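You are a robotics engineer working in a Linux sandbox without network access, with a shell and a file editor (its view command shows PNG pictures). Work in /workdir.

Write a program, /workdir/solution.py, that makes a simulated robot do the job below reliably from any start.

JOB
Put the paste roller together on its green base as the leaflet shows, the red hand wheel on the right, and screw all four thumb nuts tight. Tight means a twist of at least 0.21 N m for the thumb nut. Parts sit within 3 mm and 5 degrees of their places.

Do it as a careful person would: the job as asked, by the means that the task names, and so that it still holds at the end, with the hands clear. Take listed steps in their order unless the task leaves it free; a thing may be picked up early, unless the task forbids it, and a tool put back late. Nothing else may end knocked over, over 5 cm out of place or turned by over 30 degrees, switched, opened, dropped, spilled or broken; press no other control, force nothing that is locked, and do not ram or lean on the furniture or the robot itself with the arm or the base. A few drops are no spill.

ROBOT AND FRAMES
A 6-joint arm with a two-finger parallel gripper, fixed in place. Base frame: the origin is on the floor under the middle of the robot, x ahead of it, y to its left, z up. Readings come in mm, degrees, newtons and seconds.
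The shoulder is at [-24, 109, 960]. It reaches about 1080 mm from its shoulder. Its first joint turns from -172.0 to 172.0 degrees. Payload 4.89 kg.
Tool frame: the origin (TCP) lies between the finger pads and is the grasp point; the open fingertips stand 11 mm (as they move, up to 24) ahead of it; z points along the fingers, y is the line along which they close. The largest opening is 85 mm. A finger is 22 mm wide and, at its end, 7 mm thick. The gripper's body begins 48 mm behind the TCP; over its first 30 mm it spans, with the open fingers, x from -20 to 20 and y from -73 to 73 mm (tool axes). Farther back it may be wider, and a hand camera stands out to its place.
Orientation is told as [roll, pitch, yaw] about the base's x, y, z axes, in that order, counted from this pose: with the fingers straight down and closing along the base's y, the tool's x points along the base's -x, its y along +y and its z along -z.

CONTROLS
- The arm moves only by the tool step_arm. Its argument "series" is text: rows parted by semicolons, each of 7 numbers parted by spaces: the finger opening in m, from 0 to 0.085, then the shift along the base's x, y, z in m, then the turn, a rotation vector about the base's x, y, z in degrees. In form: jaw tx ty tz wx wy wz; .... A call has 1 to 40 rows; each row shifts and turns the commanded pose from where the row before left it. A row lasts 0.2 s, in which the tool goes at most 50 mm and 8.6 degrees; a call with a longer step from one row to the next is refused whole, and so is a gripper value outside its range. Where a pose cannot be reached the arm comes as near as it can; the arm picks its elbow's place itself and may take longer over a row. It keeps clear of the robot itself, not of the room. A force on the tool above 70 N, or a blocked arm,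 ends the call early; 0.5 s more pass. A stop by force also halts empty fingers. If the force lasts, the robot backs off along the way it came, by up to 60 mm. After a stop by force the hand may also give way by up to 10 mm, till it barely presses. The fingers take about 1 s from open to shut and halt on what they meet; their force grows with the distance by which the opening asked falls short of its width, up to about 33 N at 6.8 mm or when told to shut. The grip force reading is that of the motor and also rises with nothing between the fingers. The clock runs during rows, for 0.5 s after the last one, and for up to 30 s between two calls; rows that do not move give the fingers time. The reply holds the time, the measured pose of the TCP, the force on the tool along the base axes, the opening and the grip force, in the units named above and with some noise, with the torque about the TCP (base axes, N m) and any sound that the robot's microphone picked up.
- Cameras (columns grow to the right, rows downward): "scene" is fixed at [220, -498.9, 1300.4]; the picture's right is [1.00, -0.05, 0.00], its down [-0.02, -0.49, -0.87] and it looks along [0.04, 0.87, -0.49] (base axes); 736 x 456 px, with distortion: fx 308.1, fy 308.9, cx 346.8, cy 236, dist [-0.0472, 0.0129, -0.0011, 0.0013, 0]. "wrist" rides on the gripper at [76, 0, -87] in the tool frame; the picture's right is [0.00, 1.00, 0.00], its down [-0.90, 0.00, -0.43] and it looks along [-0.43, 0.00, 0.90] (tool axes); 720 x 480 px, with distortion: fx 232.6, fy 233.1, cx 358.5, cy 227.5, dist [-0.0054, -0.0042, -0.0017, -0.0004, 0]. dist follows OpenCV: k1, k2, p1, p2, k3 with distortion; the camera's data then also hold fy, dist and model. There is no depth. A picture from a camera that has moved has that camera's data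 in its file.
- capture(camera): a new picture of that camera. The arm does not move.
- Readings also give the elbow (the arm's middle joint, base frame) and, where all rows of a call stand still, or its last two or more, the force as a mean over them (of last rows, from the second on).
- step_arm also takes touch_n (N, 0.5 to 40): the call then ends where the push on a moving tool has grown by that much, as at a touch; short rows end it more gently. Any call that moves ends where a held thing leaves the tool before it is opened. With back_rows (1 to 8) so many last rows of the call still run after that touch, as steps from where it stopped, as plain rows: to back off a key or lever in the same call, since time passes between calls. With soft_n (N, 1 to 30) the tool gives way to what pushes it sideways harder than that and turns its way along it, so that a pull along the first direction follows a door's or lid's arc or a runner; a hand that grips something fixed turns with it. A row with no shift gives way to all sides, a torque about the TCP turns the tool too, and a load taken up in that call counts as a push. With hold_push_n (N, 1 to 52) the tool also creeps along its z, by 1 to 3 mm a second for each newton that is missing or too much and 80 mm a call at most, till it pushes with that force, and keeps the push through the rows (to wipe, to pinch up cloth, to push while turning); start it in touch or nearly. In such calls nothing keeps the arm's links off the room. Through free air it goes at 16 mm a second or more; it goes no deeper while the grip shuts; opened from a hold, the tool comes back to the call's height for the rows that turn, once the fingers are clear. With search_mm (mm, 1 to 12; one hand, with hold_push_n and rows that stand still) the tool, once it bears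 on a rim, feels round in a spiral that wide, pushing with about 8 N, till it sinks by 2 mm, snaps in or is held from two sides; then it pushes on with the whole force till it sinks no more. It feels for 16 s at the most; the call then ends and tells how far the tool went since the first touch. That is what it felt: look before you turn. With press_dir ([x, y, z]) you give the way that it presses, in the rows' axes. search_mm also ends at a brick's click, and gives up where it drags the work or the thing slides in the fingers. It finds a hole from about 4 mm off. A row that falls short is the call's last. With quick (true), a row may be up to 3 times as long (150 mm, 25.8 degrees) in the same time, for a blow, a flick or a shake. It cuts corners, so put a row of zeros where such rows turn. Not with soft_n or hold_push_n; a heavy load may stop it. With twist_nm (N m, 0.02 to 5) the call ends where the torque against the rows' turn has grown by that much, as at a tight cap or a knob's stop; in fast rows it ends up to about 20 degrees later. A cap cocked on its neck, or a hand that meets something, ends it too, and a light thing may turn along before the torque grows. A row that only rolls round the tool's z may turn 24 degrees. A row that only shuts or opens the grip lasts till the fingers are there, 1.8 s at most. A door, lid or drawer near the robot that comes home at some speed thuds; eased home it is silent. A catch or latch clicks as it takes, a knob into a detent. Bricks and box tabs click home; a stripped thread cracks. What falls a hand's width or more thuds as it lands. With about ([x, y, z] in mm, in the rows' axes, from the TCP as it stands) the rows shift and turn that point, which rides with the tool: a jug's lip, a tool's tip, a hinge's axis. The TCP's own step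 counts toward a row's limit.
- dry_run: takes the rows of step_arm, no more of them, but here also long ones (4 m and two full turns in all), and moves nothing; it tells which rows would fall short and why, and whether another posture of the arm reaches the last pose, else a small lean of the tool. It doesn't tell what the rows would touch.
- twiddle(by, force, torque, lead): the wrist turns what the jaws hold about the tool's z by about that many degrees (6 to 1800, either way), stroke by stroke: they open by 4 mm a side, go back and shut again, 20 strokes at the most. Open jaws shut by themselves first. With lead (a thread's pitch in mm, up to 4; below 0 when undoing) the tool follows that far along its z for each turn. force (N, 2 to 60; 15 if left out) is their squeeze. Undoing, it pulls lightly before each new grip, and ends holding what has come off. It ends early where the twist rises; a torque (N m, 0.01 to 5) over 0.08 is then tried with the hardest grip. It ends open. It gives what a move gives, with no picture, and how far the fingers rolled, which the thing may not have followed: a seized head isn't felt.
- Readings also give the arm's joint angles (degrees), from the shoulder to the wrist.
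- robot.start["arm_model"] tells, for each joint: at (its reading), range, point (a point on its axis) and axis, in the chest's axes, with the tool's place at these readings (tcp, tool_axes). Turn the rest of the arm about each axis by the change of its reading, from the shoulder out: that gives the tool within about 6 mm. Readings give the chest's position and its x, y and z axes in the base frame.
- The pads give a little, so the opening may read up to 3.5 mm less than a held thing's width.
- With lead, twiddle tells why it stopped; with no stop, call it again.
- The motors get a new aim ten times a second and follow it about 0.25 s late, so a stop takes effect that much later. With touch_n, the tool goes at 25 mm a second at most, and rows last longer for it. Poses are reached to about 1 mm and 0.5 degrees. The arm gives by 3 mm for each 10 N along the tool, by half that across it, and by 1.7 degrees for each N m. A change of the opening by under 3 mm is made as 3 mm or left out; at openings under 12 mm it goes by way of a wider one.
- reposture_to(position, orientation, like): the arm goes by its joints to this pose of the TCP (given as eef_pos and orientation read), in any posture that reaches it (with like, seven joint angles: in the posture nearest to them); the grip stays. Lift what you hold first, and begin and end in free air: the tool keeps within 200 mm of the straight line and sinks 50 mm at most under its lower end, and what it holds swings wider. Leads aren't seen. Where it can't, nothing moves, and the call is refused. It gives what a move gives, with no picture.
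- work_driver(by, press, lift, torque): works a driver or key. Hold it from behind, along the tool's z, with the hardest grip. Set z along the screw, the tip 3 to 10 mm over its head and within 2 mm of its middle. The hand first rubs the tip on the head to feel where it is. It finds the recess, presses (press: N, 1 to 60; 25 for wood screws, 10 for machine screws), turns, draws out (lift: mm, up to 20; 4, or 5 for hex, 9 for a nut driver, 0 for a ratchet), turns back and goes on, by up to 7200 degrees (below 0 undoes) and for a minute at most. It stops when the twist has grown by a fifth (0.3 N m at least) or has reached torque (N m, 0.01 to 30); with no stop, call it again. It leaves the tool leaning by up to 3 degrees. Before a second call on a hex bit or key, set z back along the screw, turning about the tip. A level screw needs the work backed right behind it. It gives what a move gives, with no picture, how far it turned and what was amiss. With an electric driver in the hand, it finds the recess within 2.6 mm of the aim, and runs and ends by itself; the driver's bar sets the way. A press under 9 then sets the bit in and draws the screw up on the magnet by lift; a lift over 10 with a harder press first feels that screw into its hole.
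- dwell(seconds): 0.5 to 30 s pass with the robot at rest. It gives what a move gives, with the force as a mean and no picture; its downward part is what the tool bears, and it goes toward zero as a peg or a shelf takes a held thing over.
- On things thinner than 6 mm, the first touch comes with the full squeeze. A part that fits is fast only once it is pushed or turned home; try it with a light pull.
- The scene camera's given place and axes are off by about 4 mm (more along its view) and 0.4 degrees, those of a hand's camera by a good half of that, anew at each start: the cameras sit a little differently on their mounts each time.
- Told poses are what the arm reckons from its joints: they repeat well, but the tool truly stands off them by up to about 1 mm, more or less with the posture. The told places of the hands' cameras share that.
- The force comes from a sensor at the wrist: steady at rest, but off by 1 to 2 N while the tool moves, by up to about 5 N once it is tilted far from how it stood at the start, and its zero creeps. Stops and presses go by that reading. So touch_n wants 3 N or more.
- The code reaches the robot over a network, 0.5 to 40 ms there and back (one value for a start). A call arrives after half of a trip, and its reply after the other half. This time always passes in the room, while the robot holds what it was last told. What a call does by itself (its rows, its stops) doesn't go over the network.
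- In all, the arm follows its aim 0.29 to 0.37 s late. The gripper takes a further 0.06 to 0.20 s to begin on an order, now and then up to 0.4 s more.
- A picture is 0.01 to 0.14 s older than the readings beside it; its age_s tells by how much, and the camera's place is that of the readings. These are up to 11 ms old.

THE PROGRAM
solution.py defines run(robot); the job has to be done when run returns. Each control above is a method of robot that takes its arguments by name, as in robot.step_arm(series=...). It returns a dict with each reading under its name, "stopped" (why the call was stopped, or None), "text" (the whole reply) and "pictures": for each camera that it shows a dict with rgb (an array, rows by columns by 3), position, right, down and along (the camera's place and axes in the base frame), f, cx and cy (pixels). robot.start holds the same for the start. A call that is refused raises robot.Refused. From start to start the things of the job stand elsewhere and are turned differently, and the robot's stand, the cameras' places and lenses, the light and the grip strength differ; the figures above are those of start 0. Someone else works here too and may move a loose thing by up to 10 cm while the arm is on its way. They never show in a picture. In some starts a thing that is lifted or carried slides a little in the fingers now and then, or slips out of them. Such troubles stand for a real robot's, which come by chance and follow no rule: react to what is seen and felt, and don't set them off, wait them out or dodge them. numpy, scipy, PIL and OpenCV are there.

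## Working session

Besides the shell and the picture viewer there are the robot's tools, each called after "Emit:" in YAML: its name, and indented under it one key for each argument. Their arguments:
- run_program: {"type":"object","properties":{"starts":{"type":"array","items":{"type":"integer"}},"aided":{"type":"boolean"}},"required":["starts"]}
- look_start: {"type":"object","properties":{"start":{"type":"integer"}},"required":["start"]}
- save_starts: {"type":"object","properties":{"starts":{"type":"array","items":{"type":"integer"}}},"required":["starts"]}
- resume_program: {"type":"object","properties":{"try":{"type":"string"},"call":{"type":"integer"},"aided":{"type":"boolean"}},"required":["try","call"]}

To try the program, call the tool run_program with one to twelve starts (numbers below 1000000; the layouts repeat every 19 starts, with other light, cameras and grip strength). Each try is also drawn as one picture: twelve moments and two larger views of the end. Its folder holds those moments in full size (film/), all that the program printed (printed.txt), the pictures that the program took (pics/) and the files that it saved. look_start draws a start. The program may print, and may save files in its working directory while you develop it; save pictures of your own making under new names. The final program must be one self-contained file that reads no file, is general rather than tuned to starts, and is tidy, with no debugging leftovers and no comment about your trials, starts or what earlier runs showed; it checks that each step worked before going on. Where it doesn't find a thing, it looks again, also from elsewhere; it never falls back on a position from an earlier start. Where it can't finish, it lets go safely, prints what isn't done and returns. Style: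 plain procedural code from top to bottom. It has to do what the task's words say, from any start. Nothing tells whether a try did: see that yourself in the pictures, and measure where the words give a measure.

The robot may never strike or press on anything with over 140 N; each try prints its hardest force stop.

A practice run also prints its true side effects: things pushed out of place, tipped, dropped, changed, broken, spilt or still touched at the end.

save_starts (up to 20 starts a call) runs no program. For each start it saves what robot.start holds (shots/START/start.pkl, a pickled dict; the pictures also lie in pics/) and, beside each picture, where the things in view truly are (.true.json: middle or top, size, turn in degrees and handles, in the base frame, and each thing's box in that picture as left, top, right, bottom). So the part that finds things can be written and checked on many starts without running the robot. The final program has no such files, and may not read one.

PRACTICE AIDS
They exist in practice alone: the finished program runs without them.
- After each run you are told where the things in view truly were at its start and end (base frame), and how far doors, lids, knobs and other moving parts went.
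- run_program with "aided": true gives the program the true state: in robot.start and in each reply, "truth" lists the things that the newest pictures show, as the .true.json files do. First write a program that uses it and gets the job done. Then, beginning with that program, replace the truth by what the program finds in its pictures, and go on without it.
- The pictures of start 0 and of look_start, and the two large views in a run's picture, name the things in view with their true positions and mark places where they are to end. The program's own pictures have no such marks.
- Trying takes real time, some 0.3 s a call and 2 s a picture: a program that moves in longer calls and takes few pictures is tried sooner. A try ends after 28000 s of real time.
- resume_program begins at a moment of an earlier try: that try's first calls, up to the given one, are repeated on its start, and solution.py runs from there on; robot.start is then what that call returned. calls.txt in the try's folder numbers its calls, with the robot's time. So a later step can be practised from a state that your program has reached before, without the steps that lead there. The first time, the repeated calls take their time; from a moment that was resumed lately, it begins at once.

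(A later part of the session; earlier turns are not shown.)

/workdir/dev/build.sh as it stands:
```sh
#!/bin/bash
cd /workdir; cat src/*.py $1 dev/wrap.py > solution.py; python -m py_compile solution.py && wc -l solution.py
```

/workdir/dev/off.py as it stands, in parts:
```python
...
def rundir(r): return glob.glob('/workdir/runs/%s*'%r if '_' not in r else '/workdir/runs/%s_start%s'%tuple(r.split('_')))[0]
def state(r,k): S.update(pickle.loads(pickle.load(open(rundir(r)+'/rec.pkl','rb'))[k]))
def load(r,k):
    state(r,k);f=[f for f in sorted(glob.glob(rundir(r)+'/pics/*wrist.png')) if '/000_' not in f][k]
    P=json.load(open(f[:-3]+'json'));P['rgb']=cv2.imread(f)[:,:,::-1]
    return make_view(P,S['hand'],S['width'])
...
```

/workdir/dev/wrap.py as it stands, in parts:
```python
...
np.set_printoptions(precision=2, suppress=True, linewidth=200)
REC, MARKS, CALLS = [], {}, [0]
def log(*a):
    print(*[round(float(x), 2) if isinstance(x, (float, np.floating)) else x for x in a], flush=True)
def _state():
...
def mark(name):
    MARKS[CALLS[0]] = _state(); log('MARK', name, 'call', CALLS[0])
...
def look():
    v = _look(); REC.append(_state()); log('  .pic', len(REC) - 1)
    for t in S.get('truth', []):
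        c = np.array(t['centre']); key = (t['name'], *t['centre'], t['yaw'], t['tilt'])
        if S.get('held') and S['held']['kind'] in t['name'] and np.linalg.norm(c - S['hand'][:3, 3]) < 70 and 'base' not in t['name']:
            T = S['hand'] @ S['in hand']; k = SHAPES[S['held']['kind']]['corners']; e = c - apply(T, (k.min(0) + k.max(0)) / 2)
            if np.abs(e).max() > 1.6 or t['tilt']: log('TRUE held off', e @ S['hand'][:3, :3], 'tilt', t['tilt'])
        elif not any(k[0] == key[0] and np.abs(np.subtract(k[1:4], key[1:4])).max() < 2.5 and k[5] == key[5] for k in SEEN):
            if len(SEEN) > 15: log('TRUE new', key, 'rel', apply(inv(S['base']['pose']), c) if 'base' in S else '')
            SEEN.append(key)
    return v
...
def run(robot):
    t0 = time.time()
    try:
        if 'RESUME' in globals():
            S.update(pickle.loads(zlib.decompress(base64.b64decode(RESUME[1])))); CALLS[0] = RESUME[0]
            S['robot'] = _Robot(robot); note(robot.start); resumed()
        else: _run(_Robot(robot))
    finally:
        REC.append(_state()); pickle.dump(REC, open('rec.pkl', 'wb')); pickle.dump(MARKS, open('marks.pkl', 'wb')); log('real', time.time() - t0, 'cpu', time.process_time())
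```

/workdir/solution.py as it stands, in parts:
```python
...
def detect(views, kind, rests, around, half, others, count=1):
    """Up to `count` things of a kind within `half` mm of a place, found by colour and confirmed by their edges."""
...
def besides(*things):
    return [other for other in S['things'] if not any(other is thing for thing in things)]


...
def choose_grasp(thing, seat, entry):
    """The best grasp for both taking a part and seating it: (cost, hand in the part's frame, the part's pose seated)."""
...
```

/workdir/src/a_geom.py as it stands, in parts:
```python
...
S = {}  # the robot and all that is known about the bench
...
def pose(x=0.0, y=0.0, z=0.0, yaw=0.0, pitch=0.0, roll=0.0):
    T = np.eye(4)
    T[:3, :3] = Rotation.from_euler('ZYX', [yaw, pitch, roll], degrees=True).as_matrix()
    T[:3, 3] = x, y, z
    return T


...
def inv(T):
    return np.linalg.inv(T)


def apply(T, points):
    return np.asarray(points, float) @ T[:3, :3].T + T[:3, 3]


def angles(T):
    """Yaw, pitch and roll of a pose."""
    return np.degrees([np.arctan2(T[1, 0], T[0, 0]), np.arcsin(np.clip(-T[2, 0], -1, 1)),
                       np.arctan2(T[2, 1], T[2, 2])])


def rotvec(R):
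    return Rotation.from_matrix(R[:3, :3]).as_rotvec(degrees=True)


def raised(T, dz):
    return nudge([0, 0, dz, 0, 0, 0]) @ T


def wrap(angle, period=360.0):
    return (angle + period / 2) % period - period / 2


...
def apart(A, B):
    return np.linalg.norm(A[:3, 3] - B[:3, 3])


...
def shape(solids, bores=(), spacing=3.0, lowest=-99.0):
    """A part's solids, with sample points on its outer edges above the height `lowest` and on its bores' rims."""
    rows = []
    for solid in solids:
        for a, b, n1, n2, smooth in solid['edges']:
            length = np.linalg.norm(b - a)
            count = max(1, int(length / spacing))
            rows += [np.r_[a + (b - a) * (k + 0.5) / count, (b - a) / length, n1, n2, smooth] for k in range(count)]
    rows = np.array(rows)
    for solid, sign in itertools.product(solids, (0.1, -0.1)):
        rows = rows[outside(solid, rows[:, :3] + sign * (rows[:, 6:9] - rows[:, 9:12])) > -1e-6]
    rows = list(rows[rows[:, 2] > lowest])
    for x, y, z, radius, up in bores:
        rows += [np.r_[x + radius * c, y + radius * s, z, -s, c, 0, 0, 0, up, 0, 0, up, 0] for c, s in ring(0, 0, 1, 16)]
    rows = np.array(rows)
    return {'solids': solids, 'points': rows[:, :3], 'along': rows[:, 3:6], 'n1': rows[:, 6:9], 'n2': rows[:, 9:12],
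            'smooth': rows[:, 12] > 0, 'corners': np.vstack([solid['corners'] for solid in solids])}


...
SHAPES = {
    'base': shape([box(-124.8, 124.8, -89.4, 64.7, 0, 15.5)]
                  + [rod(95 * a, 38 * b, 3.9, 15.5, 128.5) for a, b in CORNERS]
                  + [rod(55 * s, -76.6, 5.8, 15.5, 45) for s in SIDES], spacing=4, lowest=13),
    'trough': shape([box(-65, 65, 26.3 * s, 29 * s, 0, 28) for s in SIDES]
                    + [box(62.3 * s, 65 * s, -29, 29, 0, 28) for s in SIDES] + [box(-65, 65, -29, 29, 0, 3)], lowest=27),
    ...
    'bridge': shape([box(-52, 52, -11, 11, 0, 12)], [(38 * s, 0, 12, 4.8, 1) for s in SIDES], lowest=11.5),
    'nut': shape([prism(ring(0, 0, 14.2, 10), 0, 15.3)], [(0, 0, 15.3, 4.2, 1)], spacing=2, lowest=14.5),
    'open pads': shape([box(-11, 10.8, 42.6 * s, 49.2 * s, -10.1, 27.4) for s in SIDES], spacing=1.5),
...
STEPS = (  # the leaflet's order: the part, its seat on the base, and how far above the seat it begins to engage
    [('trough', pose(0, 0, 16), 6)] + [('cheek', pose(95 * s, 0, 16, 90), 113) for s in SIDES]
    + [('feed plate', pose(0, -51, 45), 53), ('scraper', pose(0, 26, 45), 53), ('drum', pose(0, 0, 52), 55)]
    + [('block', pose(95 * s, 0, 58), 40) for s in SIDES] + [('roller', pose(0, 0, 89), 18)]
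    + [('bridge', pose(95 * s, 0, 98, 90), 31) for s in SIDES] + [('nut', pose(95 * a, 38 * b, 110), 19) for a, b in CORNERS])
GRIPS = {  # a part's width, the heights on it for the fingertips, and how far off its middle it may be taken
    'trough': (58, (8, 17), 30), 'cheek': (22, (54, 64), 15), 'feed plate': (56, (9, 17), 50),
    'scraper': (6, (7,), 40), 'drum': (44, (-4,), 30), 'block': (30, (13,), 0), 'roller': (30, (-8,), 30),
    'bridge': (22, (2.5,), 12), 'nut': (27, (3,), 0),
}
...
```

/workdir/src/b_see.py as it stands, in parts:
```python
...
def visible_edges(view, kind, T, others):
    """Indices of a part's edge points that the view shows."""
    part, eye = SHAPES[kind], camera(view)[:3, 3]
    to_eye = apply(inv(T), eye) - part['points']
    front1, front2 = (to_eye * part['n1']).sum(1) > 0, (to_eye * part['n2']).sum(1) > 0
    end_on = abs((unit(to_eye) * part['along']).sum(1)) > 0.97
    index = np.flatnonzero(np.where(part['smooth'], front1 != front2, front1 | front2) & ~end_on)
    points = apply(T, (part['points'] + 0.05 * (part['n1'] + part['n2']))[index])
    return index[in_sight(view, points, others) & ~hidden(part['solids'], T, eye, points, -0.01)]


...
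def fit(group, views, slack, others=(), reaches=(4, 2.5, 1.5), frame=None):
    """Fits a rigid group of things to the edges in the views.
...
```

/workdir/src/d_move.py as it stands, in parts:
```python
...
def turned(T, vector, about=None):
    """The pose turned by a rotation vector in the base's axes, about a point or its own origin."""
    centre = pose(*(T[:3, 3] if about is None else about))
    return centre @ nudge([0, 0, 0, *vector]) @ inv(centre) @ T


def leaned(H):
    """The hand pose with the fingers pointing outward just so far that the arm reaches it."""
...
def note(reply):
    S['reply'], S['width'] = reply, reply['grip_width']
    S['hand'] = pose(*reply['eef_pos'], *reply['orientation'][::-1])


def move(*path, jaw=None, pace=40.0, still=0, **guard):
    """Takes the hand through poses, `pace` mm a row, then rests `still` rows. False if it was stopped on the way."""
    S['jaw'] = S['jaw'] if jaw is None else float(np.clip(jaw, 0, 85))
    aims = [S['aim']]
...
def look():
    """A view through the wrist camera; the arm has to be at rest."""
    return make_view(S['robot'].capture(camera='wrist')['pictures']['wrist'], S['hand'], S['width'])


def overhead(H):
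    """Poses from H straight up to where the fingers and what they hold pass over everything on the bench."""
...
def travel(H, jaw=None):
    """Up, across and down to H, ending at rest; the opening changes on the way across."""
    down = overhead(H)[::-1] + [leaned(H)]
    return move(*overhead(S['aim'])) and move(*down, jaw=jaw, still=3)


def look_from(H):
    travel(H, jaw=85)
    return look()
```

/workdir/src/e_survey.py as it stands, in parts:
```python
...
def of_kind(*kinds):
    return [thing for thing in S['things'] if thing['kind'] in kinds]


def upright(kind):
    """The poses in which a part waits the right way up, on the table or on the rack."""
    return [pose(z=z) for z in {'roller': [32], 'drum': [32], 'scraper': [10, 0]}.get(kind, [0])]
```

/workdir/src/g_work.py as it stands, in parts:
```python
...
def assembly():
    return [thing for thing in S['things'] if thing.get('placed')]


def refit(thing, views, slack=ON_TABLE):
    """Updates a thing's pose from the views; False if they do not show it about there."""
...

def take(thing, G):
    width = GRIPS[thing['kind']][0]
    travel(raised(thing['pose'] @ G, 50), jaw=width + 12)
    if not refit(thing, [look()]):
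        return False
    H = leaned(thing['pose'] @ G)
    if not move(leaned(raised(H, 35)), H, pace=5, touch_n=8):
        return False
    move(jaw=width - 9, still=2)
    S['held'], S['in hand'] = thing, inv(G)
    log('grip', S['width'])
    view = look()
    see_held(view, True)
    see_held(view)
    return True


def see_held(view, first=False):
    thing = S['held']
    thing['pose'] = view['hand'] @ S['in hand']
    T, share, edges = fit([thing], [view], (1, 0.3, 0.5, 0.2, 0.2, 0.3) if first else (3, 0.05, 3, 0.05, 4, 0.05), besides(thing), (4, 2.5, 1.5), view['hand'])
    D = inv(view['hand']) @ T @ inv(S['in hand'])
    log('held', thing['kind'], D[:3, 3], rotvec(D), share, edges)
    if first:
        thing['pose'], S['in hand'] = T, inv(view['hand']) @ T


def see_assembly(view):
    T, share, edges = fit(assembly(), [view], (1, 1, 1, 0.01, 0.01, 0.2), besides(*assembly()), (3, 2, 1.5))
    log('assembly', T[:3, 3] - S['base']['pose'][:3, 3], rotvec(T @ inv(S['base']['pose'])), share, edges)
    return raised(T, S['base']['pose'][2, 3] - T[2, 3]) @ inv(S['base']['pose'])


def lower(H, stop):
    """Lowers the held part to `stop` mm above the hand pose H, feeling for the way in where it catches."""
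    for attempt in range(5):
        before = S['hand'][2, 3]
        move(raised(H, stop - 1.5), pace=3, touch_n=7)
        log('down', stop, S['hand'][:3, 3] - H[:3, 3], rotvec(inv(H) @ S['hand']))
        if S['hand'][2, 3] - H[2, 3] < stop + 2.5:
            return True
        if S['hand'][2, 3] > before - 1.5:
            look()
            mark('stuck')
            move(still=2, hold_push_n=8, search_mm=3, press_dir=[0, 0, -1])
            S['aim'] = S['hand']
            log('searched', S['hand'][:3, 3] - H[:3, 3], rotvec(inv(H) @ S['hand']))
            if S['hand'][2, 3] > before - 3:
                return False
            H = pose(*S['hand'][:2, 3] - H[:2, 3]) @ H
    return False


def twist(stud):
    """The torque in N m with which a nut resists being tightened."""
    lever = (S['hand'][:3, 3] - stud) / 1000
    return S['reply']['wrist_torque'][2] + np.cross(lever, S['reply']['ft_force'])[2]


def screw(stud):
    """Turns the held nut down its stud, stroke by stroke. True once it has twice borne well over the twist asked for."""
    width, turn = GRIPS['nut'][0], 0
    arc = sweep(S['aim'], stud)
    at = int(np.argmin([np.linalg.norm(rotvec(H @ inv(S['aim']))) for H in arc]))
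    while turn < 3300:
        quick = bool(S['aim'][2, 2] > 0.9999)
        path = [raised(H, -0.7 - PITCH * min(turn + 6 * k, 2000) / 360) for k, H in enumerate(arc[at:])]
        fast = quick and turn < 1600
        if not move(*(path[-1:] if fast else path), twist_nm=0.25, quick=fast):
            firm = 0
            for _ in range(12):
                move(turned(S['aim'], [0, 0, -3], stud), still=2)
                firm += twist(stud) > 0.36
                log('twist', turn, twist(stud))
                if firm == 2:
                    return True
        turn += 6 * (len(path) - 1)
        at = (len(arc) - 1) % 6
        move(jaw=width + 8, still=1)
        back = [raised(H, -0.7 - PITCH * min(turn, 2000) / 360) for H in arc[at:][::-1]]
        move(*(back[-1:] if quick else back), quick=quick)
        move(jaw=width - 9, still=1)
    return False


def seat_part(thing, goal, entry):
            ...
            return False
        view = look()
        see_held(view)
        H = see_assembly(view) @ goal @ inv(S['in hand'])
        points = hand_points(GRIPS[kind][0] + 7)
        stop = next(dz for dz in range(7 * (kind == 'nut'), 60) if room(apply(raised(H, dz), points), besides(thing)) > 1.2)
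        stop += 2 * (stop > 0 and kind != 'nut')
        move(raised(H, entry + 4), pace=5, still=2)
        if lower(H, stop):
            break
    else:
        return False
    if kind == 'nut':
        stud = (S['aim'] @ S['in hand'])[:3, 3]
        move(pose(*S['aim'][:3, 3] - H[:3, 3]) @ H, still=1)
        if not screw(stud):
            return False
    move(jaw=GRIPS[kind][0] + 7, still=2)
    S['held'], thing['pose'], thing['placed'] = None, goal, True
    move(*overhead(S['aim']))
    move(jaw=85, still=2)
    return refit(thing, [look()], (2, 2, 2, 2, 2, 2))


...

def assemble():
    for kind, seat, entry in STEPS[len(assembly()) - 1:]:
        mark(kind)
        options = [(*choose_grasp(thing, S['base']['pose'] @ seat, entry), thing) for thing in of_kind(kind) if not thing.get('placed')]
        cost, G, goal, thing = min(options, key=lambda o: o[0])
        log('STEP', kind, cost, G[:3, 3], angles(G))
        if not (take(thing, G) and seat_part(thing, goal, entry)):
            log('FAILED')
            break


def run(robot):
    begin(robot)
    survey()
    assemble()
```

View /workdir/v/m1.png

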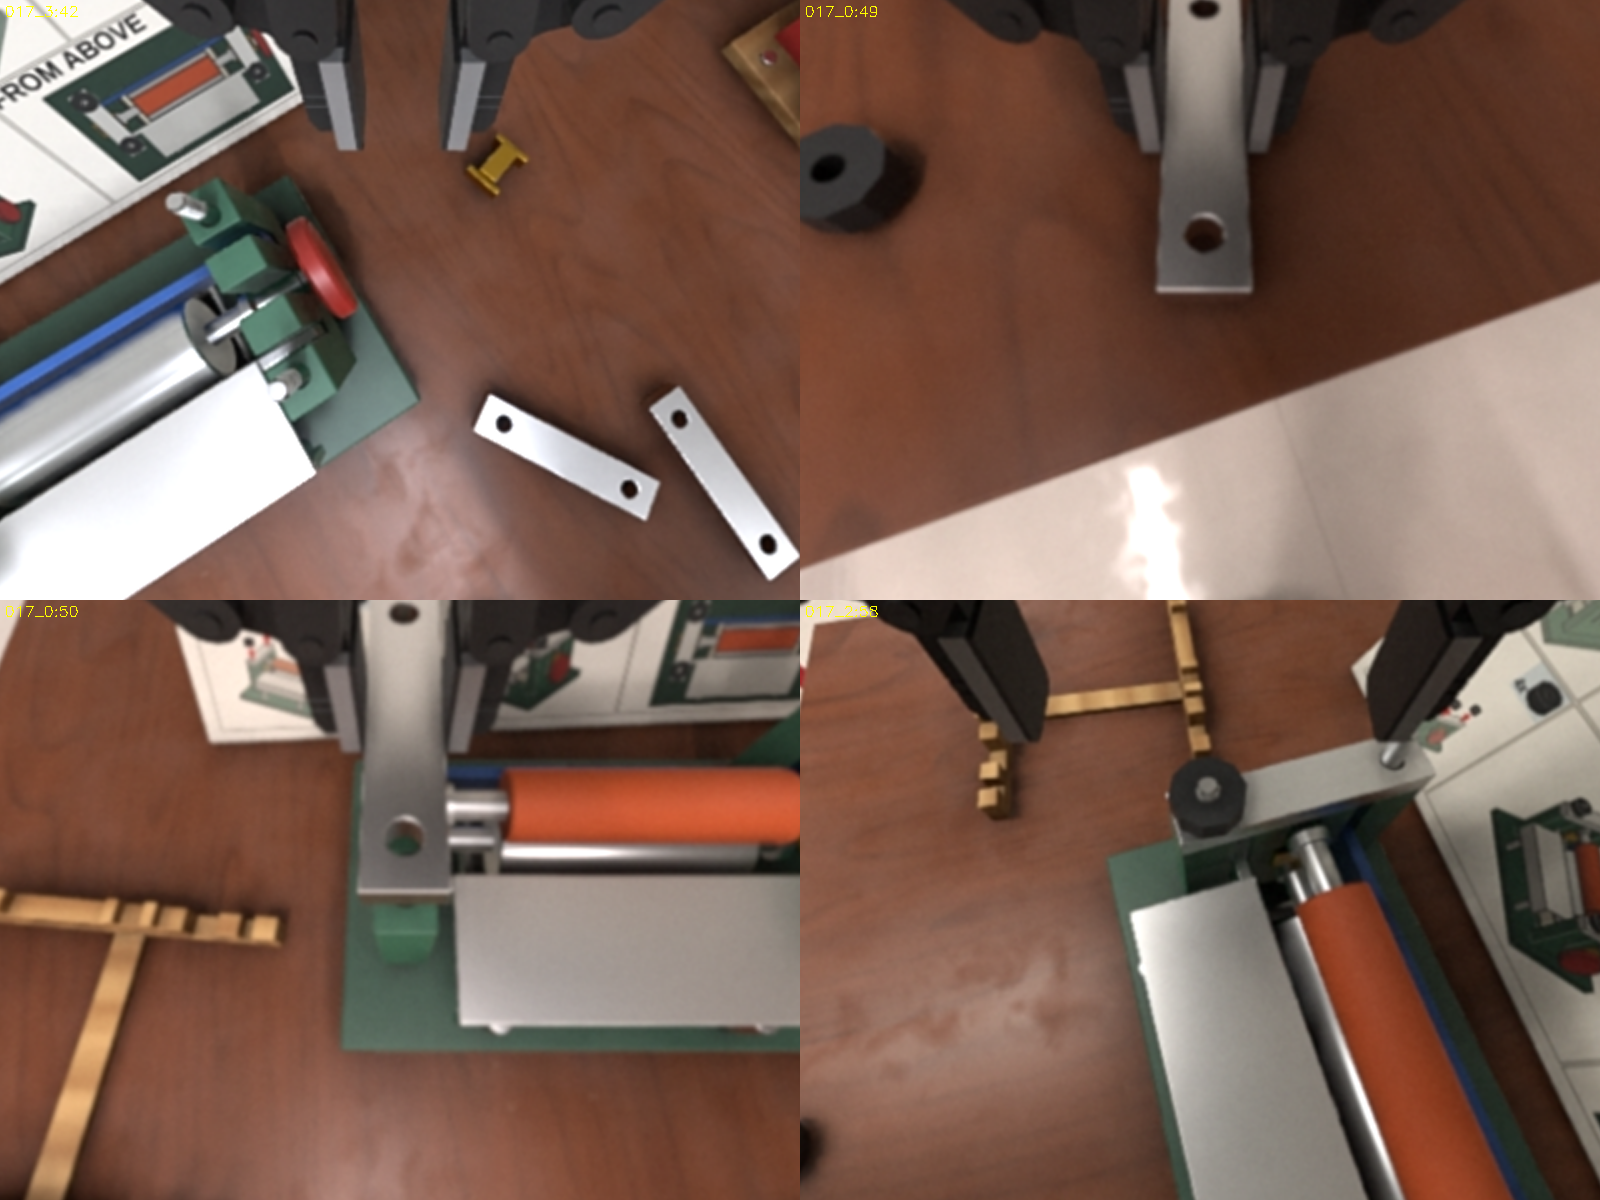

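```bash
cd /workdir && python - <<'E'
p='/workdir/src/a_geom.py';s=open(p).read()
s=s.replace('''    """A part's solids, with sample points on its outer edges above the height `lowest` and on its bores' rims."""''',
'''    """A part's solids, with points on its edges and its bores' rims; those above `lowest` show best when it is upright."""''')
s=s.replace("    rows = list(rows[rows[:, 2] > lowest])\n","    rows = list(rows)\n")
s=s.replace("""'smooth': rows[:, 12] > 0, 'corners'""","""'smooth': rows[:, 12] > 0, 'upper': rows[:, 2] > lowest,
            'corners'""")
s=s.replace("[(0, 0, 15.3, 4.2, 1)], spacing=2","[(0, 0, 15.3, 4.2, 1), (0, 0, 0, 4.2, -1)], spacing=2")
open(p,'w').write(s)
p='/workdir/src/b_see.py';s=open(p).read()
s=s.replace("""    index = np.flatnonzero(np.where(part['smooth'], front1 != front2, front1 | front2) & ~end_on)
""","""    facing = np.where(part['smooth'], front1 != front2, front1 | front2)
    index = np.flatnonzero(facing & ~end_on & (part['upper'] | (T[2, 2] < 0.97)))
""")
open(p,'w').write(s)

p='/workdir/src/d_move.py';s=open(p).read()
s=s.replace("""    return move(*overhead(S['aim'])) and move(*down, jaw=jaw, still=3)""","""    pace = 20 if S['held'] else 40
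    return move(*overhead(S['aim']), pace=pace) and move(*down, jaw=jaw, pace=pace, still=3)""")
s=s.replace("""    S['hand'] = pose(*reply['eef_pos'], *reply['orientation'][::-1])
""","""    S['hand'] = pose(*reply['eef_pos'], *reply['orientation'][::-1])
    if S['held']:
        S['held']['pose'] = S['hand'] @ S['in hand']
        if abs(S['width'] - S['held width']) > 4:
            S['held'] = None
""")
open(p,'w').write(s)

p='/workdir/src/e_survey.py';s=open(p).read()
s+='''

def fallen(kind):
    """The other poses in which a part can come to rest on the table."""
    turns = {'trough': [(0, 90), (0, 180), (90, 0)], 'cheek': [(0, 90), (0, 180), (90, 0)], 'drum': [(-1.8, 0)],
             'feed plate': [(0, 180)], 'scraper': [(0, 90), (0, 180)], 'block': [(0, 90), (90, 0)], 'roller': [(0, 0)],
             'bridge': [(0, 90)], 'nut': [(0, 90)]}[kind]
    poses = [pose(pitch=pitch, roll=roll) for pitch, roll in turns]
    return [raised(T, -apply(T, SHAPES[kind]['corners'])[:, 2].min()) for T in poses]


def find_again(thing):
    """Looks for a part that is not where it was, from above its last place and then from all round that."""
    S['things'], kind = besides(thing), thing['kind']
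    place, views = pose(*thing['pose'][:2, 3], S['table']), []
    for spots in (((-10, -60), (-10, 60)), ((-110, 0), (60, 0)), ((-50, -200), (-50, 200))):
        views += [look_from(place @ pose(x, y, 190)) for x, y in spots]
        for found in detect(views, kind, upright(kind) + fallen(kind), place[:3, 3], 90 + 50 * len(views), S['things']):
            log('found', kind, found['pose'][:3, 3], angles(found['pose']), found['score'])
            if found['score'] > 0.3:
                S['things'].append(found)
                return True
    return False
'''
open(p,'w').write(s)

p='/workdir/src/g_work.py';s=open(p).read()
a=s.index('def take(');b=s.index('def see_assembly')
s=s[:a]+'''def take(thing, G):
    width = GRIPS[thing['kind']][0]
    travel(raised(thing['pose'] @ G, 50), jaw=width + 12)
    if not refit(thing, [look()]):
        return False
    H = leaned(thing['pose'] @ G)
    if not move(leaned(raised(H, 35)), H, pace=5, touch_n=8):
        return False
    move(jaw=width - 9, still=2)
    log('grip', S['width'], S['reply']['finger_force'])
    if abs(S['width'] - width) > 2.5:
        move(jaw=width + 12, still=2)
        return False
    T = fit([thing], [look()], (1, 0.3, 0.5, 0.2, 0.2, 0.3), besides(thing), frame=S['hand'])[0]
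    S.update({'held': thing, 'in hand': inv(S['hand']) @ T, 'held width': S['width']})
    log('held', (S['in hand'] @ G)[:3, 3], rotvec(S['in hand'] @ G))
    return True


def see_held(view):
    """Checks where the part sits in the fingers, and takes that over if it has clearly slid."""
    thing, fits = S['held'], []
    same = fit([thing], [view], (0.2, 0.2, 0.2, 0.1, 0.1, 0.2), besides(thing), (2.5, 1.5), S['hand'])[1]
    for x, z, pitch in itertools.product((0, -4, 4), (0, -4, -8), (0, -5, 5)):
        slid = {**thing, 'pose': S['hand'] @ pose(x, 0, z - 15, 0, pitch) @ pose(z=15) @ S['in hand']}
        T, share, _ = fit([slid], [view], (3, 0.2, 3, 0.1, 3, 0.2), besides(thing), frame=S['hand'] @ pose(z=-15))
        fits.append((share - 0.005 * apart(T, thing['pose']) - 0.005 * np.linalg.norm(rotvec(T @ inv(thing['pose']))), T))
    share, T = max(fits, key=lambda entry: entry[0])
    log('slid?', thing['kind'], (T[:3, 3] - thing['pose'][:3, 3]) @ S['hand'][:3, :3], rotvec(T @ inv(thing['pose'])) @ S['hand'][:3, :3], same, share)
    if share > same + 0.06:
        log('SLID')
        thing['pose'], S['in hand'] = T, inv(S['hand']) @ T


'''+s[b:]
s=s.replace("""        if S['hand'][2, 3] - H[2, 3] < stop + 2.5:
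            return True
        if S['hand'][2, 3] > before - 1.5:
""","""        if not S['held']:
            return False
        short, stuck = S['hand'][2, 3] - H[2, 3] - stop, S['hand'][2, 3] > before - 1.5
        if short < (7 if stuck and S['held']['kind'] != 'trough' else 2.5):
            return True
        if stuck:
""")
s=s.replace("""            firm = 0
            for _ in range(12):
                move(turned(S['aim'], [0, 0, -3], stud), still=2)
                firm += twist(stud) > 0.36
                log('twist', turn, twist(stud))
                if firm == 2:
                    return True
""","""            twists = [0, 0]
            while len(twists) < 15 and sorted(twists)[-2] < 0.36:
                move(turned(S['aim'], [0, 0, -3], stud), still=2)
                twists.append(twist(stud))
            log('twist', turn, np.array(twists))
            if sorted(twists)[-2] > 0.28:
                return True
""")
s=s.replace("""        if lower(H, stop):
            break
""","""        if lower(H, stop):
            break
        if not S['held']:
            mark('lost low')
            return False
""")
s=s.replace("        if not screw(stud):","        if not (S.get('no screw') or screw(stud)):")
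a=s.index('def assemble');b=s.index('def run(')
s=s[:a]+'''def fit_part(kind, seat, entry):
    for _ in range(5):
        mark(kind)
        options = [(*choose_grasp(thing, seat, entry), thing) for thing in of_kind(kind)
                   if not thing.get('placed') and thing['pose'][2, 2] > 0.9]
        if not options:
            return False
        cost, G, goal, thing = min(options, key=lambda o: o[0])
        log('STEP', kind, cost, G[:3, 3], angles(G))
        if take(thing, G) and seat_part(thing, goal, entry):
            return True
        if S['held'] or thing.get('placed'):
            return False
        log('AGAIN', kind)
        find_again(thing)
    return False


def assemble():
    for kind, seat, entry in STEPS[len(assembly()) - 1:]:
        if not fit_part(kind, S['base']['pose'] @ seat, entry):
            log('FAILED', kind)
            if S['held'] or kind in ('cheek',):
                break


'''+s[b:]
open(p,'w').write(s)
p='/workdir/dev/wrap.py';s=open(p).read()
s=s.replace("if np.abs(e).max() > 1.6 or t['tilt']:","if 25 > np.abs(e).max() > 2 or t['tilt'] > 1:").replace("log('TRUE held off',","log('TRUE held off', t['name'],")
s=s.replace("log('real', time.time() - t0, 'cpu', time.process_time())","log('real', time.time() - t0, 'cpu', time.process_time())")
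s=s.replace("    print(*[round","    print(file=LOG, *[round").replace("REC, MARKS, CALLS = [], {}, [0]","REC, MARKS, CALLS, LOG = [], {}, [0], open('log.txt', 'w')")
open(p,'w').write(s)
E
printf "\nS['no screw'] = True\n" > dev/noscrew.py; dev/build.sh dev/noscrew.py; python -m pyflakes solution.py 2>&1 | head
```

```text
933 solution.py
python3.13: No module named pyflakes
```

```bash
cd /workdir/dev && cat > t14.py <<'E'
from off import *
for r in sys.argv[1:]:
    n=len(pickle.load(open(rundir(r)+'/rec.pkl','rb')))
    for k in range(11,n-1):
        state(r,k)
        if S['held'] and S['hand'][2,3]>785 and apart(S['hand'],S['base']['pose'])<260 and np.hypot(*(S['hand']-S['base']['pose'])[:2,3])<110:
            v=load(r,k);S['held']['pose']=S['hand']@S['in hand'];t=time.time();print(r,k,end=' ');see_held(v)
print(time.time()-t)
E
python t14.py 017_0 017_1 014 2>&1 | cut -c1-120
```

```text
017_0 13 slid? trough [0.44 0.26 0.05] [-0.01  0.14  0.1 ] 0.65 0.67
017_0 17 slid? cheek [ 1.18  0.02 -0.61] [-0.   -0.59 -0.07] 0.71 0.74
017_0 21 slid? cheek [ 1.35 -0.07 -0.69] [-0.   -0.64 -0.04] 0.76 0.73
017_0 22 slid? cheek [ 2.94 -0.07 -1.18] [ 0.   -1.61 -0.06] 0.67 0.68
017_0 26 slid? feed plate [0.08 0.03 0.03] [-0.   -0.1   0.05] 0.91 0.91
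017_0 30 slid? scraper [ 0.04 -0.11 -2.97] [ 0.   -0.69 -0.03] 0.9 0.96
017_0 34 slid? drum [ 0.21  0.15 -0.16] [ 0.   -0.3   0.06] 0.67 0.69
017_0 38 slid? block [ 0.32  0.03 -2.27] [-0.01  6.    0.01] 0.68 0.76
SLID
017_0 42 slid? block [-0.03 -0.03  1.23] [-0.01 -2.54  0.02] 0.67 0.75
SLID
017_0 46 slid? roller [ 0.1  -0.02 -0.23] [-0.   -0.18 -0.07] 0.62 0.65
017_0 50 slid? bridge [ 0.37  0.06 -2.89] [ 0.   -0.07  0.02] 0.46 0.75
SLID
017_0 51 slid? bridge [-0.53 -0.   -1.28] [-0.    1.01  0.06] 0.65 0.8
SLID
017_0 52 slid? bridge [ 0.34  0.05 -2.37] [ 0.    0.19 -0.03] 0.52 0.68
SLID
017_0 53 slid? bridge [ 0.65 -0.03 -1.16] [-0.    1.71  0.01] 0.73 0.84
SLID
017_1 13 slid? trough [-0.25 -0.21  0.09] [ 0.01 -0.31 -0.08] 0.69 0.7
017_1 17 slid? cheek [ 0.78  0.03 -0.61] [-0.   -0.29 -0.02] 0.75 0.77
017_1 21 slid? cheek [ 0.63  0.01 -0.54] [ 0.02 -0.23 -0.04] 0.7 0.72
017_1 22 slid? cheek [-0.05  0.01 -0.09] [ 0.01  0.23 -0.1 ] 0.75 0.75
017_1 26 slid? feed plate [ 0.09 -0.02 -0.25] [-0.   -0.05  0.07] 0.9 0.9
017_1 30 slid? scraper [-0.69 -0.1  -0.75] [ 0.   -2.92 -0.03] 0.91 0.97
017_1 34 slid? drum [ 0.37  0.08 -0.59] [ 0.   -0.45  0.1 ] 0.75 0.76
017_1 38 slid? block [ 0.59 -0.11 -1.2 ] [-0.01  0.16  0.02] 0.83 0.83
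017_1 42 slid? block [-0.69  0.05  0.49] [ 0.01  0.61 -0.04] 0.74 0.77
017_1 46 slid? roller [ 0.33  0.03 -0.32] [ 0.   -0.38 -0.01] 0.6 0.64
017_1 50 slid? bridge [ 0.34  0.06 -0.42] [ 0.   -0.47  0.04] 0.81 0.84
017_1 54 slid? bridge [ 0.48 -0.12  0.19] [ 0.    1.59 -0.  ] 0.83 0.86
017_1 58 slid? nut [ 0.34 -0.02 -0.71] [-0.    0.83  0.01] 0.77 0.78
017_1 62 slid? nut [ 0.12 -0.01 -0.51] [-0.    0.91 -0.01] 0.81 0.83
017_1 66 slid? nut [-0.27 -0.04 -0.23] [-0.    1.67 -0.  ] 0.78 0.8
017_1 70 slid? nut [ 1.23 -0.02 -1.43] [-0.   -1.04 -0.  ] 0.73 0.76
014 13 slid? trough [-0.06  0.02  0.23] [-0.   -0.09  0.02] 0.68 0.72
014 18 slid? cheek [ 0.86  0.01 -0.39] [ 0.   -0.43 -0.01] 0.91 0.91
014 19 slid? cheek [ 2.38 -0.02 -0.86] [ 0.   -1.39 -0.03] 0.77 0.88
SLID
014 23 slid? cheek [ 1.21 -0.04 -0.55] [ 0.01 -0.53 -0.08] 0.89 0.95
SLID
014 27 slid? feed plate [ 0.06 -0.02 -0.01] [-0.   -0.02 -0.02] 0.98 0.98
014 31 slid? scraper [-0.71  0.02 -3.18] [-0.    0.71  0.06] 0.89 0.92
014 35 slid? drum [ 0.41  0.01 -3.9 ] [-0.    2.18  0.07] 0.46 0.8
SLID
014 39 slid? block [-0.12 -0.03 -0.03] [-0.    0.22 -0.02] 0.8 0.83
014 43 slid? block [ 0.04  0.13 -0.4 ] [ 0.01  0.62 -0.02] 0.85 0.88
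014 44 slid? block [ 0.72  0.11 -0.62] [-0.01 -2.77  0.04] 0.85 0.93
SLID
014 48 slid? roller [-0.01  0.03 -0.19] [-0.   -0.12 -0.02] 0.79 0.8
014 52 slid? bridge [-0.03 -0.02  0.1 ] [0.   0.01 0.01] 0.96 0.96
014 56 slid? bridge [-0.03 -0.02  0.12] [-0.    0.04  0.02] 0.96 0.96
014 57 slid? bridge [0.02 0.04 0.1 ] [ 0.   -0.02  0.02] 0.93 0.94
014 61 slid? nut [-0.08  0.02 -0.01] [0.   0.16 0.  ] 0.84 0.84
0.11463785171508789
```

```bash
cd /workdir && sed -i 's/if share > same + 0.06:/if share > same + 0.13:/' src/g_work.py && dev/build.sh dev/noscrew.py
```

```text
933 solution.py
```

Emit:
run_program:
  starts: [3,4,5,6,8,9,10,11]
  aided: true

```text
start 3: the program ran to its end; ended at 496 s after 252 calls; force stops 0; side effects: none; picture: runs/018_start3/film.png
truly, at the start (base frame, mm): paste roller base middle [784.0, 141.0, 804.0], turned -91.0 degrees; side cheek middle [726.0, -253.0, 781.0], turned 82.0 degrees; bearing block middle [726.0, -45.0, 753.0], turned -84.0 degrees; bridge middle [637.0, -35.0, 746.0], turned 121.0 degrees; side cheek middle [876.0, -117.0, 781.0], turned -91.0 degrees; bearing block middle [804.0, -33.0, 753.0], turned 57.0 degrees; bridge middle [580.0, -101.0, 746.0], turned -90.0 degrees; paste trough middle [629.0, 194.0, 754.0], turned -104.0 degrees; feed plate middle [724.0, -177.0, 753.0], turned -1.0 degrees; paste drum middle [675.0, 442.0, 772.0], turned 11.0 degrees; rubber roller middle [681.0, 366.0, 772.0], turned 11.0 degrees; scraper middle [691.0, 313.0, 762.0], turned 11.0 degrees; thumb nut middle [535.0, 280.0, 747.0], turned -121.0 degrees; thumb nut middle [538.0, 196.0, 747.0], turned 105.0 degrees; thumb nut middle [543.0, 137.0, 747.0], turned -62.0 degrees; thumb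 nut middle [575.0, 54.0, 747.0], turned -73.0 degrees
truly, at the end (base frame, mm): paste roller base middle [784.0, 141.0, 804.0], turned -91.0 degrees; side cheek middle [795.0, 46.0, 797.0], turned 90.0 degrees; bearing block middle [797.0, 236.0, 810.0], turned -91.0 degrees; bridge middle [795.0, 46.0, 844.0], turned 89.0 degrees; side cheek middle [797.0, 236.0, 797.0], turned -91.0 degrees; bearing block middle [795.0, 45.0, 810.0], turned 90.0 degrees; bridge middle [797.0, 235.0, 844.0], turned -91.0 degrees; paste trough middle [796.0, 140.0, 770.0], turned -91.0 degrees; feed plate middle [745.0, 141.0, 798.0], turned -91.0 degrees; paste drum middle [796.0, 132.0, 792.0], turned -91.0 degrees; rubber roller middle [796.0, 141.0, 829.0], turned 89.0 degrees; scraper middle [822.0, 140.0, 797.0], turned 89.0 degrees; thumb nut middle [759.0, 236.0, 865.0], turned -106.0 degrees; thumb nut middle [757.0, 46.0, 865.0], turned 108.0 degrees; thumb nut middle [835.0, 235.0, 865.0], turned -42.0 degrees; thumb nut middle [833.0, 45.0, 865.0], turned -73.0 degrees

start 4: the program ran to its end; ended at 526 s after 270 calls; force stops 0; side effects: none; picture: runs/018_start4/film.png
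truly, at the start (base frame, mm): paste roller base middle [812.0, 164.0, 804.0], turned -93.0 degrees; side cheek middle [833.0, -34.0, 781.0], turned -74.0 degrees; bearing block middle [631.0, 90.0, 753.0], turned -167.0 degrees; bridge middle [692.0, -57.0, 746.0], turned -90.0 degrees; side cheek middle [724.0, -104.0, 781.0], turned -101.0 degrees; bearing block middle [615.0, -110.0, 753.0], turned 42.0 degrees; bridge middle [716.0, -164.0, 746.0], turned 105.0 degrees; paste trough middle [669.0, 210.0, 754.0], turned -85.0 degrees; feed plate middle [930.0, -214.0, 753.0], turned -3.0 degrees; paste drum middle [692.0, 457.0, 772.0], turned 0.0 degrees; rubber roller middle [684.0, 381.0, 772.0], turned 0.0 degrees; scraper middle [684.0, 327.0, 762.0], turned 0.0 degrees; thumb nut middle [596.0, 232.0, 747.0], turned -78.0 degrees; thumb nut middle [586.0, 166.0, 747.0], turned -87.0 degrees; thumb nut middle [649.0, -13.0, 747.0], turned -173.0 degrees; thumb nut middle [600.0, 31.0, 747.0], turned 163.0 degrees
truly, at the end (base frame, mm): paste roller base middle [812.0, 164.0, 804.0], turned -93.0 degrees; side cheek middle [819.0, 69.0, 797.0], turned -94.0 degrees; bearing block middle [819.0, 68.0, 810.0], turned -94.0 degrees; bridge middle [830.0, 259.0, 844.0], turned -93.0 degrees; side cheek middle [831.0, 258.0, 797.0], turned -94.0 degrees; bearing block middle [831.0, 258.0, 810.0], turned 86.0 degrees; bridge middle [818.0, 69.0, 844.0], turned 87.0 degrees; paste trough middle [824.0, 164.0, 770.0], turned 86.0 degrees; feed plate middle [774.0, 167.0, 798.0], turned -94.0 degrees; paste drum middle [825.0, 154.0, 792.0], turned -94.0 degrees; rubber roller middle [825.0, 163.0, 829.0], turned 86.0 degrees; scraper middle [851.0, 161.0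, 797.0], turned 86.0 degrees; thumb nut middle [781.0, 71.0, 865.0], turned -78.0 degrees; thumb nut middle [868.0, 256.0, 865.0], turned -76.0 degrees; thumb nut middle [857.0, 66.0, 865.0], turned -145.0 degrees; thumb nut middle [793.0, 261.0, 865.0], turned 174.0 degrees

start 5: the program ran to its end; ended at 538 s after 281 calls; force stops 0; side effects: none; picture: runs/018_start5/film.png
truly, at the start (base frame, mm): paste roller base middle [727.0, 126.0, 804.0], turned -88.0 degrees; side cheek middle [750.0, -42.0, 781.0], turned -90.0 degrees; bearing block middle [505.0, -71.0, 753.0], turned -131.0 degrees; bridge middle [620.0, -67.0, 746.0], turned 83.0 degrees; side cheek middle [833.0, -122.0, 781.0], turned -89.0 degrees; bearing block middle [576.0, -7.0, 753.0], turned -141.0 degrees; bridge middle [850.0, -194.0, 746.0], turned 84.0 degrees; paste trough middle [586.0, 210.0, 754.0], turned -95.0 degrees; feed plate middle [654.0, -187.0, 753.0], turned -5.0 degrees; paste drum middle [716.0, 452.0, 772.0], turned -10.0 degrees; rubber roller middle [694.0, 378.0, 772.0], turned -10.0 degrees; scraper middle [532.0, 400.0, 752.0], turned 85.0 degrees; thumb nut middle [495.0, 255.0, 747.0], turned -64.0 degrees; thumb nut middle [487.0, 143.0, 747.0], turned 75.0 degrees; thumb nut middle [557.0, 90.0, 747.0], turned 83.0 degrees; thumb nut middle [503.0, -16.0, 747.0], turned 116.0 degrees
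truly, at the end (base frame, mm): paste roller base middle [727.0, 125.0, 804.0], turned -88.0 degrees; side cheek middle [738.0, 221.0, 797.0], turned -89.0 degrees; bearing block middle [738.0, 220.0, 810.0], turned -89.0 degrees; bridge middle [737.0, 222.0, 844.0], turned 91.0 degrees; side cheek middle [743.0, 31.0, 797.0], turned -88.0 degrees; bearing block middle [743.0, 30.0, 810.0], turned -88.0 degrees; bridge middle [743.0, 31.0, 844.0], turned 91.0 degrees; paste trough middle [740.0, 126.0, 770.0], turned 91.0 degrees; feed plate middle [690.0, 125.0, 798.0], turned -89.0 degrees; paste drum middle [741.0, 117.0, 792.0], turned -88.0 degrees; rubber roller middle [741.0, 126.0, 829.0], turned -89.0 degrees; scraper middle [766.0, 127.0, 797.0], turned -89.0 degrees; thumb nut middle [775.0, 222.0, 865.0], turned -75.0 degrees; thumb nut middle [780.0, 32.0, 865.0], turned 73.0 degrees; thumb nut middle [699.0, 220.0, 865.0], turned 73.0 degrees; thumb nut middle [704.0, 30.0, 865.0], turned 106.0 degrees

start 6: the program ran to its end; ended at 497 s after 241 calls; force stops 0; side effects: none; picture: runs/018_start6/film.png
truly, at the start (base frame, mm): paste roller base middle [929.0, 64.0, 804.0], turned -94.0 degrees; side cheek middle [964.0, -143.0, 781.0], turned -91.0 degrees; bearing block middle [692.0, -60.0, 753.0], turned 176.0 degrees; bridge middle [782.0, -44.0, 746.0], turned 14.0 degrees; side cheek middle [946.0, -219.0, 781.0], turned -94.0 degrees; bearing block middle [659.0, 153.0, 753.0], turned -178.0 degrees; bridge middle [807.0, -194.0, 746.0], turned -55.0 degrees; paste trough middle [778.0, 104.0, 754.0], turned -88.0 degrees; feed plate middle [794.0, -330.0, 753.0], turned 20.0 degrees; paste drum middle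 [856.0, 365.0, 772.0], turned -3.0 degrees; rubber roller middle [845.0, 289.0, 772.0], turned -3.0 degrees; scraper middle [842.0, 236.0, 762.0], turned -3.0 degrees; thumb nut middle [711.0, 165.0, 747.0], turned 42.0 degrees; thumb nut middle [714.0, 101.0, 747.0], turned -86.0 degrees; thumb nut middle [707.0, 44.0, 747.0], turned -82.0 degrees; thumb nut middle [712.0, -126.0, 747.0], turned -88.0 degrees
truly, at the end (base frame, mm): paste roller base middle [928.0, 64.0, 804.0], turned -94.0 degrees; side cheek middle [947.0, 158.0, 797.0], turned -94.0 degrees; bearing block middle [947.0, 158.0, 810.0], turned 86.0 degrees; bridge middle [935.0, -32.0, 844.0], turned 86.0 degrees; side cheek middle [935.0, -32.0, 797.0], turned -94.0 degrees; bearing block middle [934.0, -32.0, 810.0], turned -94.0 degrees; bridge middle [948.0, 158.0, 844.0], turned -94.0 degrees; paste trough middle [941.0, 63.0, 770.0], turned 86.0 degrees; feed plate middle [890.0, 68.0, 798.0], turned -94.0 degrees; paste drum middle [941.0, 55.0, 792.0], turned -94.0 degrees; rubber roller middle [941.0, 64.0, 829.0], turned 86.0 degrees; scraper middle [967.0, 62.0, 797.0], turned -94.0 degrees; thumb nut middle [896.0, -29.0, 865.0], turned 66.0 degrees; thumb nut middle [985.0, 155.0, 865.0], turned -77.0 degrees; thumb nut middle [972.0, -34.0, 865.0], turned -77.0 degrees; thumb nut middle [909.0, 161.0, 865.0], turned -80.0 degrees

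start 8: the program ran to its end; ended at 498 s after 251 calls; force stops 0; side effects: none; picture: runs/018_start8/film.png
truly, at the start (base frame, mm): paste roller base middle [878.0, 117.0, 804.0], turned -96.0 degrees; side cheek middle [899.0, -53.0, 781.0], turned -91.0 degrees; bearing block middle [644.0, 287.0, 753.0], turned 85.0 degrees; bridge middle [748.0, -84.0, 746.0], turned -78.0 degrees; side cheek middle [989.0, -152.0, 781.0], turned -45.0 degrees; bearing block middle [664.0, -8.0, 753.0], turned -105.0 degrees; bridge middle [833.0, -133.0, 746.0], turned -90.0 degrees; paste trough middle [727.0, 188.0, 754.0], turned -94.0 degrees; feed plate middle [778.0, -241.0, 753.0], turned -161.0 degrees; paste drum middle [859.0, 439.0, 772.0], turned -4.0 degrees; rubber roller middle [845.0, 364.0, 772.0], turned -4.0 degrees; scraper middle [841.0, 310.0, 762.0], turned -4.0 degrees; thumb nut middle [676.0, 346.0, 747.0], turned -170.0 degrees; thumb nut middle [650.0, 181.0, 747.0], turned 11.0 degrees; thumb nut middle [711.0, -26.0, 747.0], turned 95.0 degrees; thumb nut middle [643.0, 95.0, 747.0], turned -154.0 degrees
truly, at the end (base frame, mm): paste roller base middle [878.0, 117.0, 804.0], turned -96.0 degrees; side cheek middle [900.0, 211.0, 797.0], turned -96.0 degrees; bearing block middle [900.0, 210.0, 810.0], turned 84.0 degrees; bridge middle [881.0, 22.0, 844.0], turned -96.0 degrees; side cheek middle [881.0, 21.0, 797.0], turned -96.0 degrees; bearing block middle [880.0, 20.0, 810.0], turned -96.0 degrees; bridge middle [900.0, 211.0, 844.0], turned -96.0 degrees; paste trough middle [890.0, 116.0, 770.0], turned -96.0 degrees; feed plate middle [839.0, 121.0, 798.0], turned -96.0 degrees; paste drum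 middle [889.0, 106.0, 792.0], turned -95.0 degrees; rubber roller middle [890.0, 116.0, 829.0], turned 84.0 degrees; scraper middle [916.0, 113.0, 797.0], turned 84.0 degrees; thumb nut middle [918.0, 17.0, 865.0], turned 170.0 degrees; thumb nut middle [843.0, 25.0, 865.0], turned 35.0 degrees; thumb nut middle [862.0, 214.0, 865.0], turned 102.0 degrees; thumb nut middle [938.0, 206.0, 865.0], turned -145.0 degrees

start 9: the program ran to its end; ended at 517 s after 253 calls; force stops 0; side effects: none; picture: runs/018_start9/film.png
truly, at the start (base frame, mm): paste roller base middle [830.0, 54.0, 804.0], turned -87.0 degrees; side cheek middle [887.0, -169.0, 781.0], turned -153.0 degrees; bearing block middle [646.0, -75.0, 753.0], turned -145.0 degrees; bridge middle [644.0, -215.0, 746.0], turned 3.0 degrees; side cheek middle [561.0, -156.0, 781.0], turned -1.0 degrees; bearing block middle [566.0, 270.0, 753.0], turned 76.0 degrees; bridge middle [789.0, -164.0, 746.0], turned -24.0 degrees; paste trough middle [675.0, 94.0, 754.0], turned -95.0 degrees; feed plate middle [795.0, -281.0, 753.0], turned 2.0 degrees; paste drum middle [789.0, 356.0, 772.0], turned 9.0 degrees; rubber roller middle [792.0, 280.0, 772.0], turned 9.0 degrees; scraper middle [801.0, 227.0, 762.0], turned 9.0 degrees; thumb nut middle [647.0, 236.0, 747.0], turned -85.0 degrees; thumb nut middle [576.0, 152.0, 747.0], turned -39.0 degrees; thumb nut middle [699.0, -14.0, 747.0], turned 167.0 degrees; thumb nut middle [557.0, 41.0, 747.0], turned 19.0 degrees
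truly, at the end (base frame, mm): paste roller base middle [830.0, 54.0, 804.0], turned -87.0 degrees; side cheek middle [838.0, 150.0, 797.0], turned -88.0 degrees; bearing block middle [846.0, -41.0, 810.0], turned -87.0 degrees; bridge middle [847.0, -41.0, 844.0], turned 93.0 degrees; side cheek middle [846.0, -40.0, 797.0], turned -87.0 degrees; bearing block middle [838.0, 150.0, 810.0], turned 92.0 degrees; bridge middle [838.0, 150.0, 844.0], turned -88.0 degrees; paste trough middle [842.0, 55.0, 770.0], turned 93.0 degrees; feed plate middle [791.0, 53.0, 798.0], turned -87.0 degrees; paste drum middle [842.0, 47.0, 792.0], turned -87.0 degrees; rubber roller middle [842.0, 55.0, 829.0], turned -87.0 degrees; scraper middle [868.0, 57.0, 797.0], turned -87.0 degrees; thumb nut middle [876.0, 151.0, 865.0], turned -106.0 degrees; thumb nut middle [884.0, -38.0, 865.0], turned -80.0 degrees; thumb nut middle [808.0, -42.0, 865.0], turned 143.0 degrees; thumb nut middle [800.0, 148.0, 865.0], turned 7.0 degrees

start 10: the program ran to its end; ended at 478 s after 240 calls; force stops 0; side effects: none; picture: runs/018_start10/film.png
truly, at the start (base frame, mm): paste roller base middle [786.0, 65.0, 804.0], turned -88.0 degrees; side cheek middle [858.0, -282.0, 781.0], turned 95.0 degrees; bearing block middle [837.0, -177.0, 753.0], turned -17.0 degrees; bridge middle [724.0, -109.0, 746.0], turned -92.0 degrees; side cheek middle [619.0, -18.0, 781.0], turned -84.0 degrees; bearing block middle [866.0, -115.0, 753.0], turned -78.0 degrees; bridge middle [663.0, -212.0, 746.0], turned -83.0 degrees; paste trough middle [645.0, 107.0, 754.0], turned -80.0 degrees; feed plate middle [637.0, -302.0, 753.0], turned 13.0 degrees; paste drum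 middle [775.0, 361.0, 772.0], turned -8.0 degrees; rubber roller middle [755.0, 287.0, 772.0], turned -8.0 degrees; scraper middle [576.0, 294.0, 752.0], turned 77.0 degrees; thumb nut middle [544.0, 125.0, 747.0], turned 25.0 degrees; thumb nut middle [564.0, 54.0, 747.0], turned -31.0 degrees; thumb nut middle [613.0, -161.0, 747.0], turned -165.0 degrees; thumb nut middle [530.0, -4.0, 747.0], turned 102.0 degrees
truly, at the end (base frame, mm): paste roller base middle [786.0, 65.0, 804.0], turned -88.0 degrees; side cheek middle [802.0, -29.0, 797.0], turned 92.0 degrees; bearing block middle [801.0, -30.0, 810.0], turned -88.0 degrees; bridge middle [795.0, 160.0, 844.0], turned -88.0 degrees; side cheek middle [795.0, 160.0, 797.0], turned -88.0 degrees; bearing block middle [794.0, 160.0, 810.0], turned -88.0 degrees; bridge middle [802.0, -29.0, 844.0], turned -88.0 degrees; paste trough middle [798.0, 65.0, 770.0], turned -88.0 degrees; feed plate middle [747.0, 64.0, 798.0], turned -88.0 degrees; paste drum middle [799.0, 56.0, 792.0], turned -88.0 degrees; rubber roller middle [798.0, 65.0, 829.0], turned -88.0 degrees; scraper middle [824.0, 67.0, 797.0], turned -88.0 degrees; thumb nut middle [833.0, 162.0, 865.0], turned 7.0 degrees; thumb nut middle [840.0, -28.0, 865.0], turned -38.0 degrees; thumb nut middle [757.0, 159.0, 865.0], turned -176.0 degrees; thumb nut middle [764.0, -31.0, 865.0], turned 69.0 degrees

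start 11: the program ran to its end; ended at 243 s after 91 calls; force stops 0; side effects: glr cheek0 is still touched; picture: runs/018_start11/film.png
truly, at the start (base frame, mm): paste roller base middle [933.0, 47.0, 804.0], turned -85.0 degrees; side cheek middle [955.0, -134.0, 781.0], turned -73.0 degrees; bearing block middle [832.0, -219.0, 753.0], turned -8.0 degrees; bridge middle [747.0, -68.0, 746.0], turned -84.0 degrees; side cheek middle [921.0, -207.0, 781.0], turned -100.0 degrees; bearing block middle [701.0, 56.0, 753.0], turned -46.0 degrees; bridge middle [786.0, -132.0, 746.0], turned -113.0 degrees; paste trough middle [771.0, 72.0, 754.0], turned -95.0 degrees; feed plate middle [972.0, -339.0, 753.0], turned -4.0 degrees; paste drum middle [906.0, 353.0, 772.0], turned -10.0 degrees; rubber roller middle [884.0, 279.0, 772.0], turned -10.0 degrees; scraper middle [874.0, 227.0, 762.0], turned -10.0 degrees; thumb nut middle [703.0, 200.0, 747.0], turned 93.0 degrees; thumb nut middle [698.0, 137.0, 747.0], turned 169.0 degrees; thumb nut middle [687.0, 0.0, 747.0], turned -17.0 degrees; thumb nut middle [695.0, -177.0, 747.0], turned 9.0 degrees
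truly, at the end (base frame, mm): paste roller base middle [933.0, 47.0, 804.0], turned -85.0 degrees; side cheek middle [937.0, 143.0, 879.0], turned -86.0 degrees; bearing block middle [832.0, -219.0, 753.0], turned -8.0 degrees; bridge middle [747.0, -68.0, 746.0], turned -84.0 degrees; side cheek middle [937.0, 143.0, 797.0], turned -85.0 degrees; bearing block middle [701.0, 56.0, 753.0], turned -46.0 degrees; bridge middle [786.0, -132.0, 746.0], turned -113.0 degrees; paste trough middle [945.0, 47.0, 770.0], turned 95.0 degrees; feed plate middle [972.0, -339.0, 753.0], turned -4.0 degrees; paste drum middle [906.0, 353.0, 772.0], turned -10.0 degrees; rubber roller middle [884.0, 279.0, 772.0], turned -10.0 degrees; scraper middle [874.0, 227.0, 762.0], turned -10.0 degrees; thumb nut middle [703.0, 200.0, 747.0], turned 93.0 degrees; thumb nut middle [698.0, 137.0, 747.0], turned 169.0 degrees; thumb nut middle [687.0, 0.0, 747.0], turned -17.0 degrees; thumb nut middle [695.0, -177.0, 747.0], turned 9.0 degrees
```

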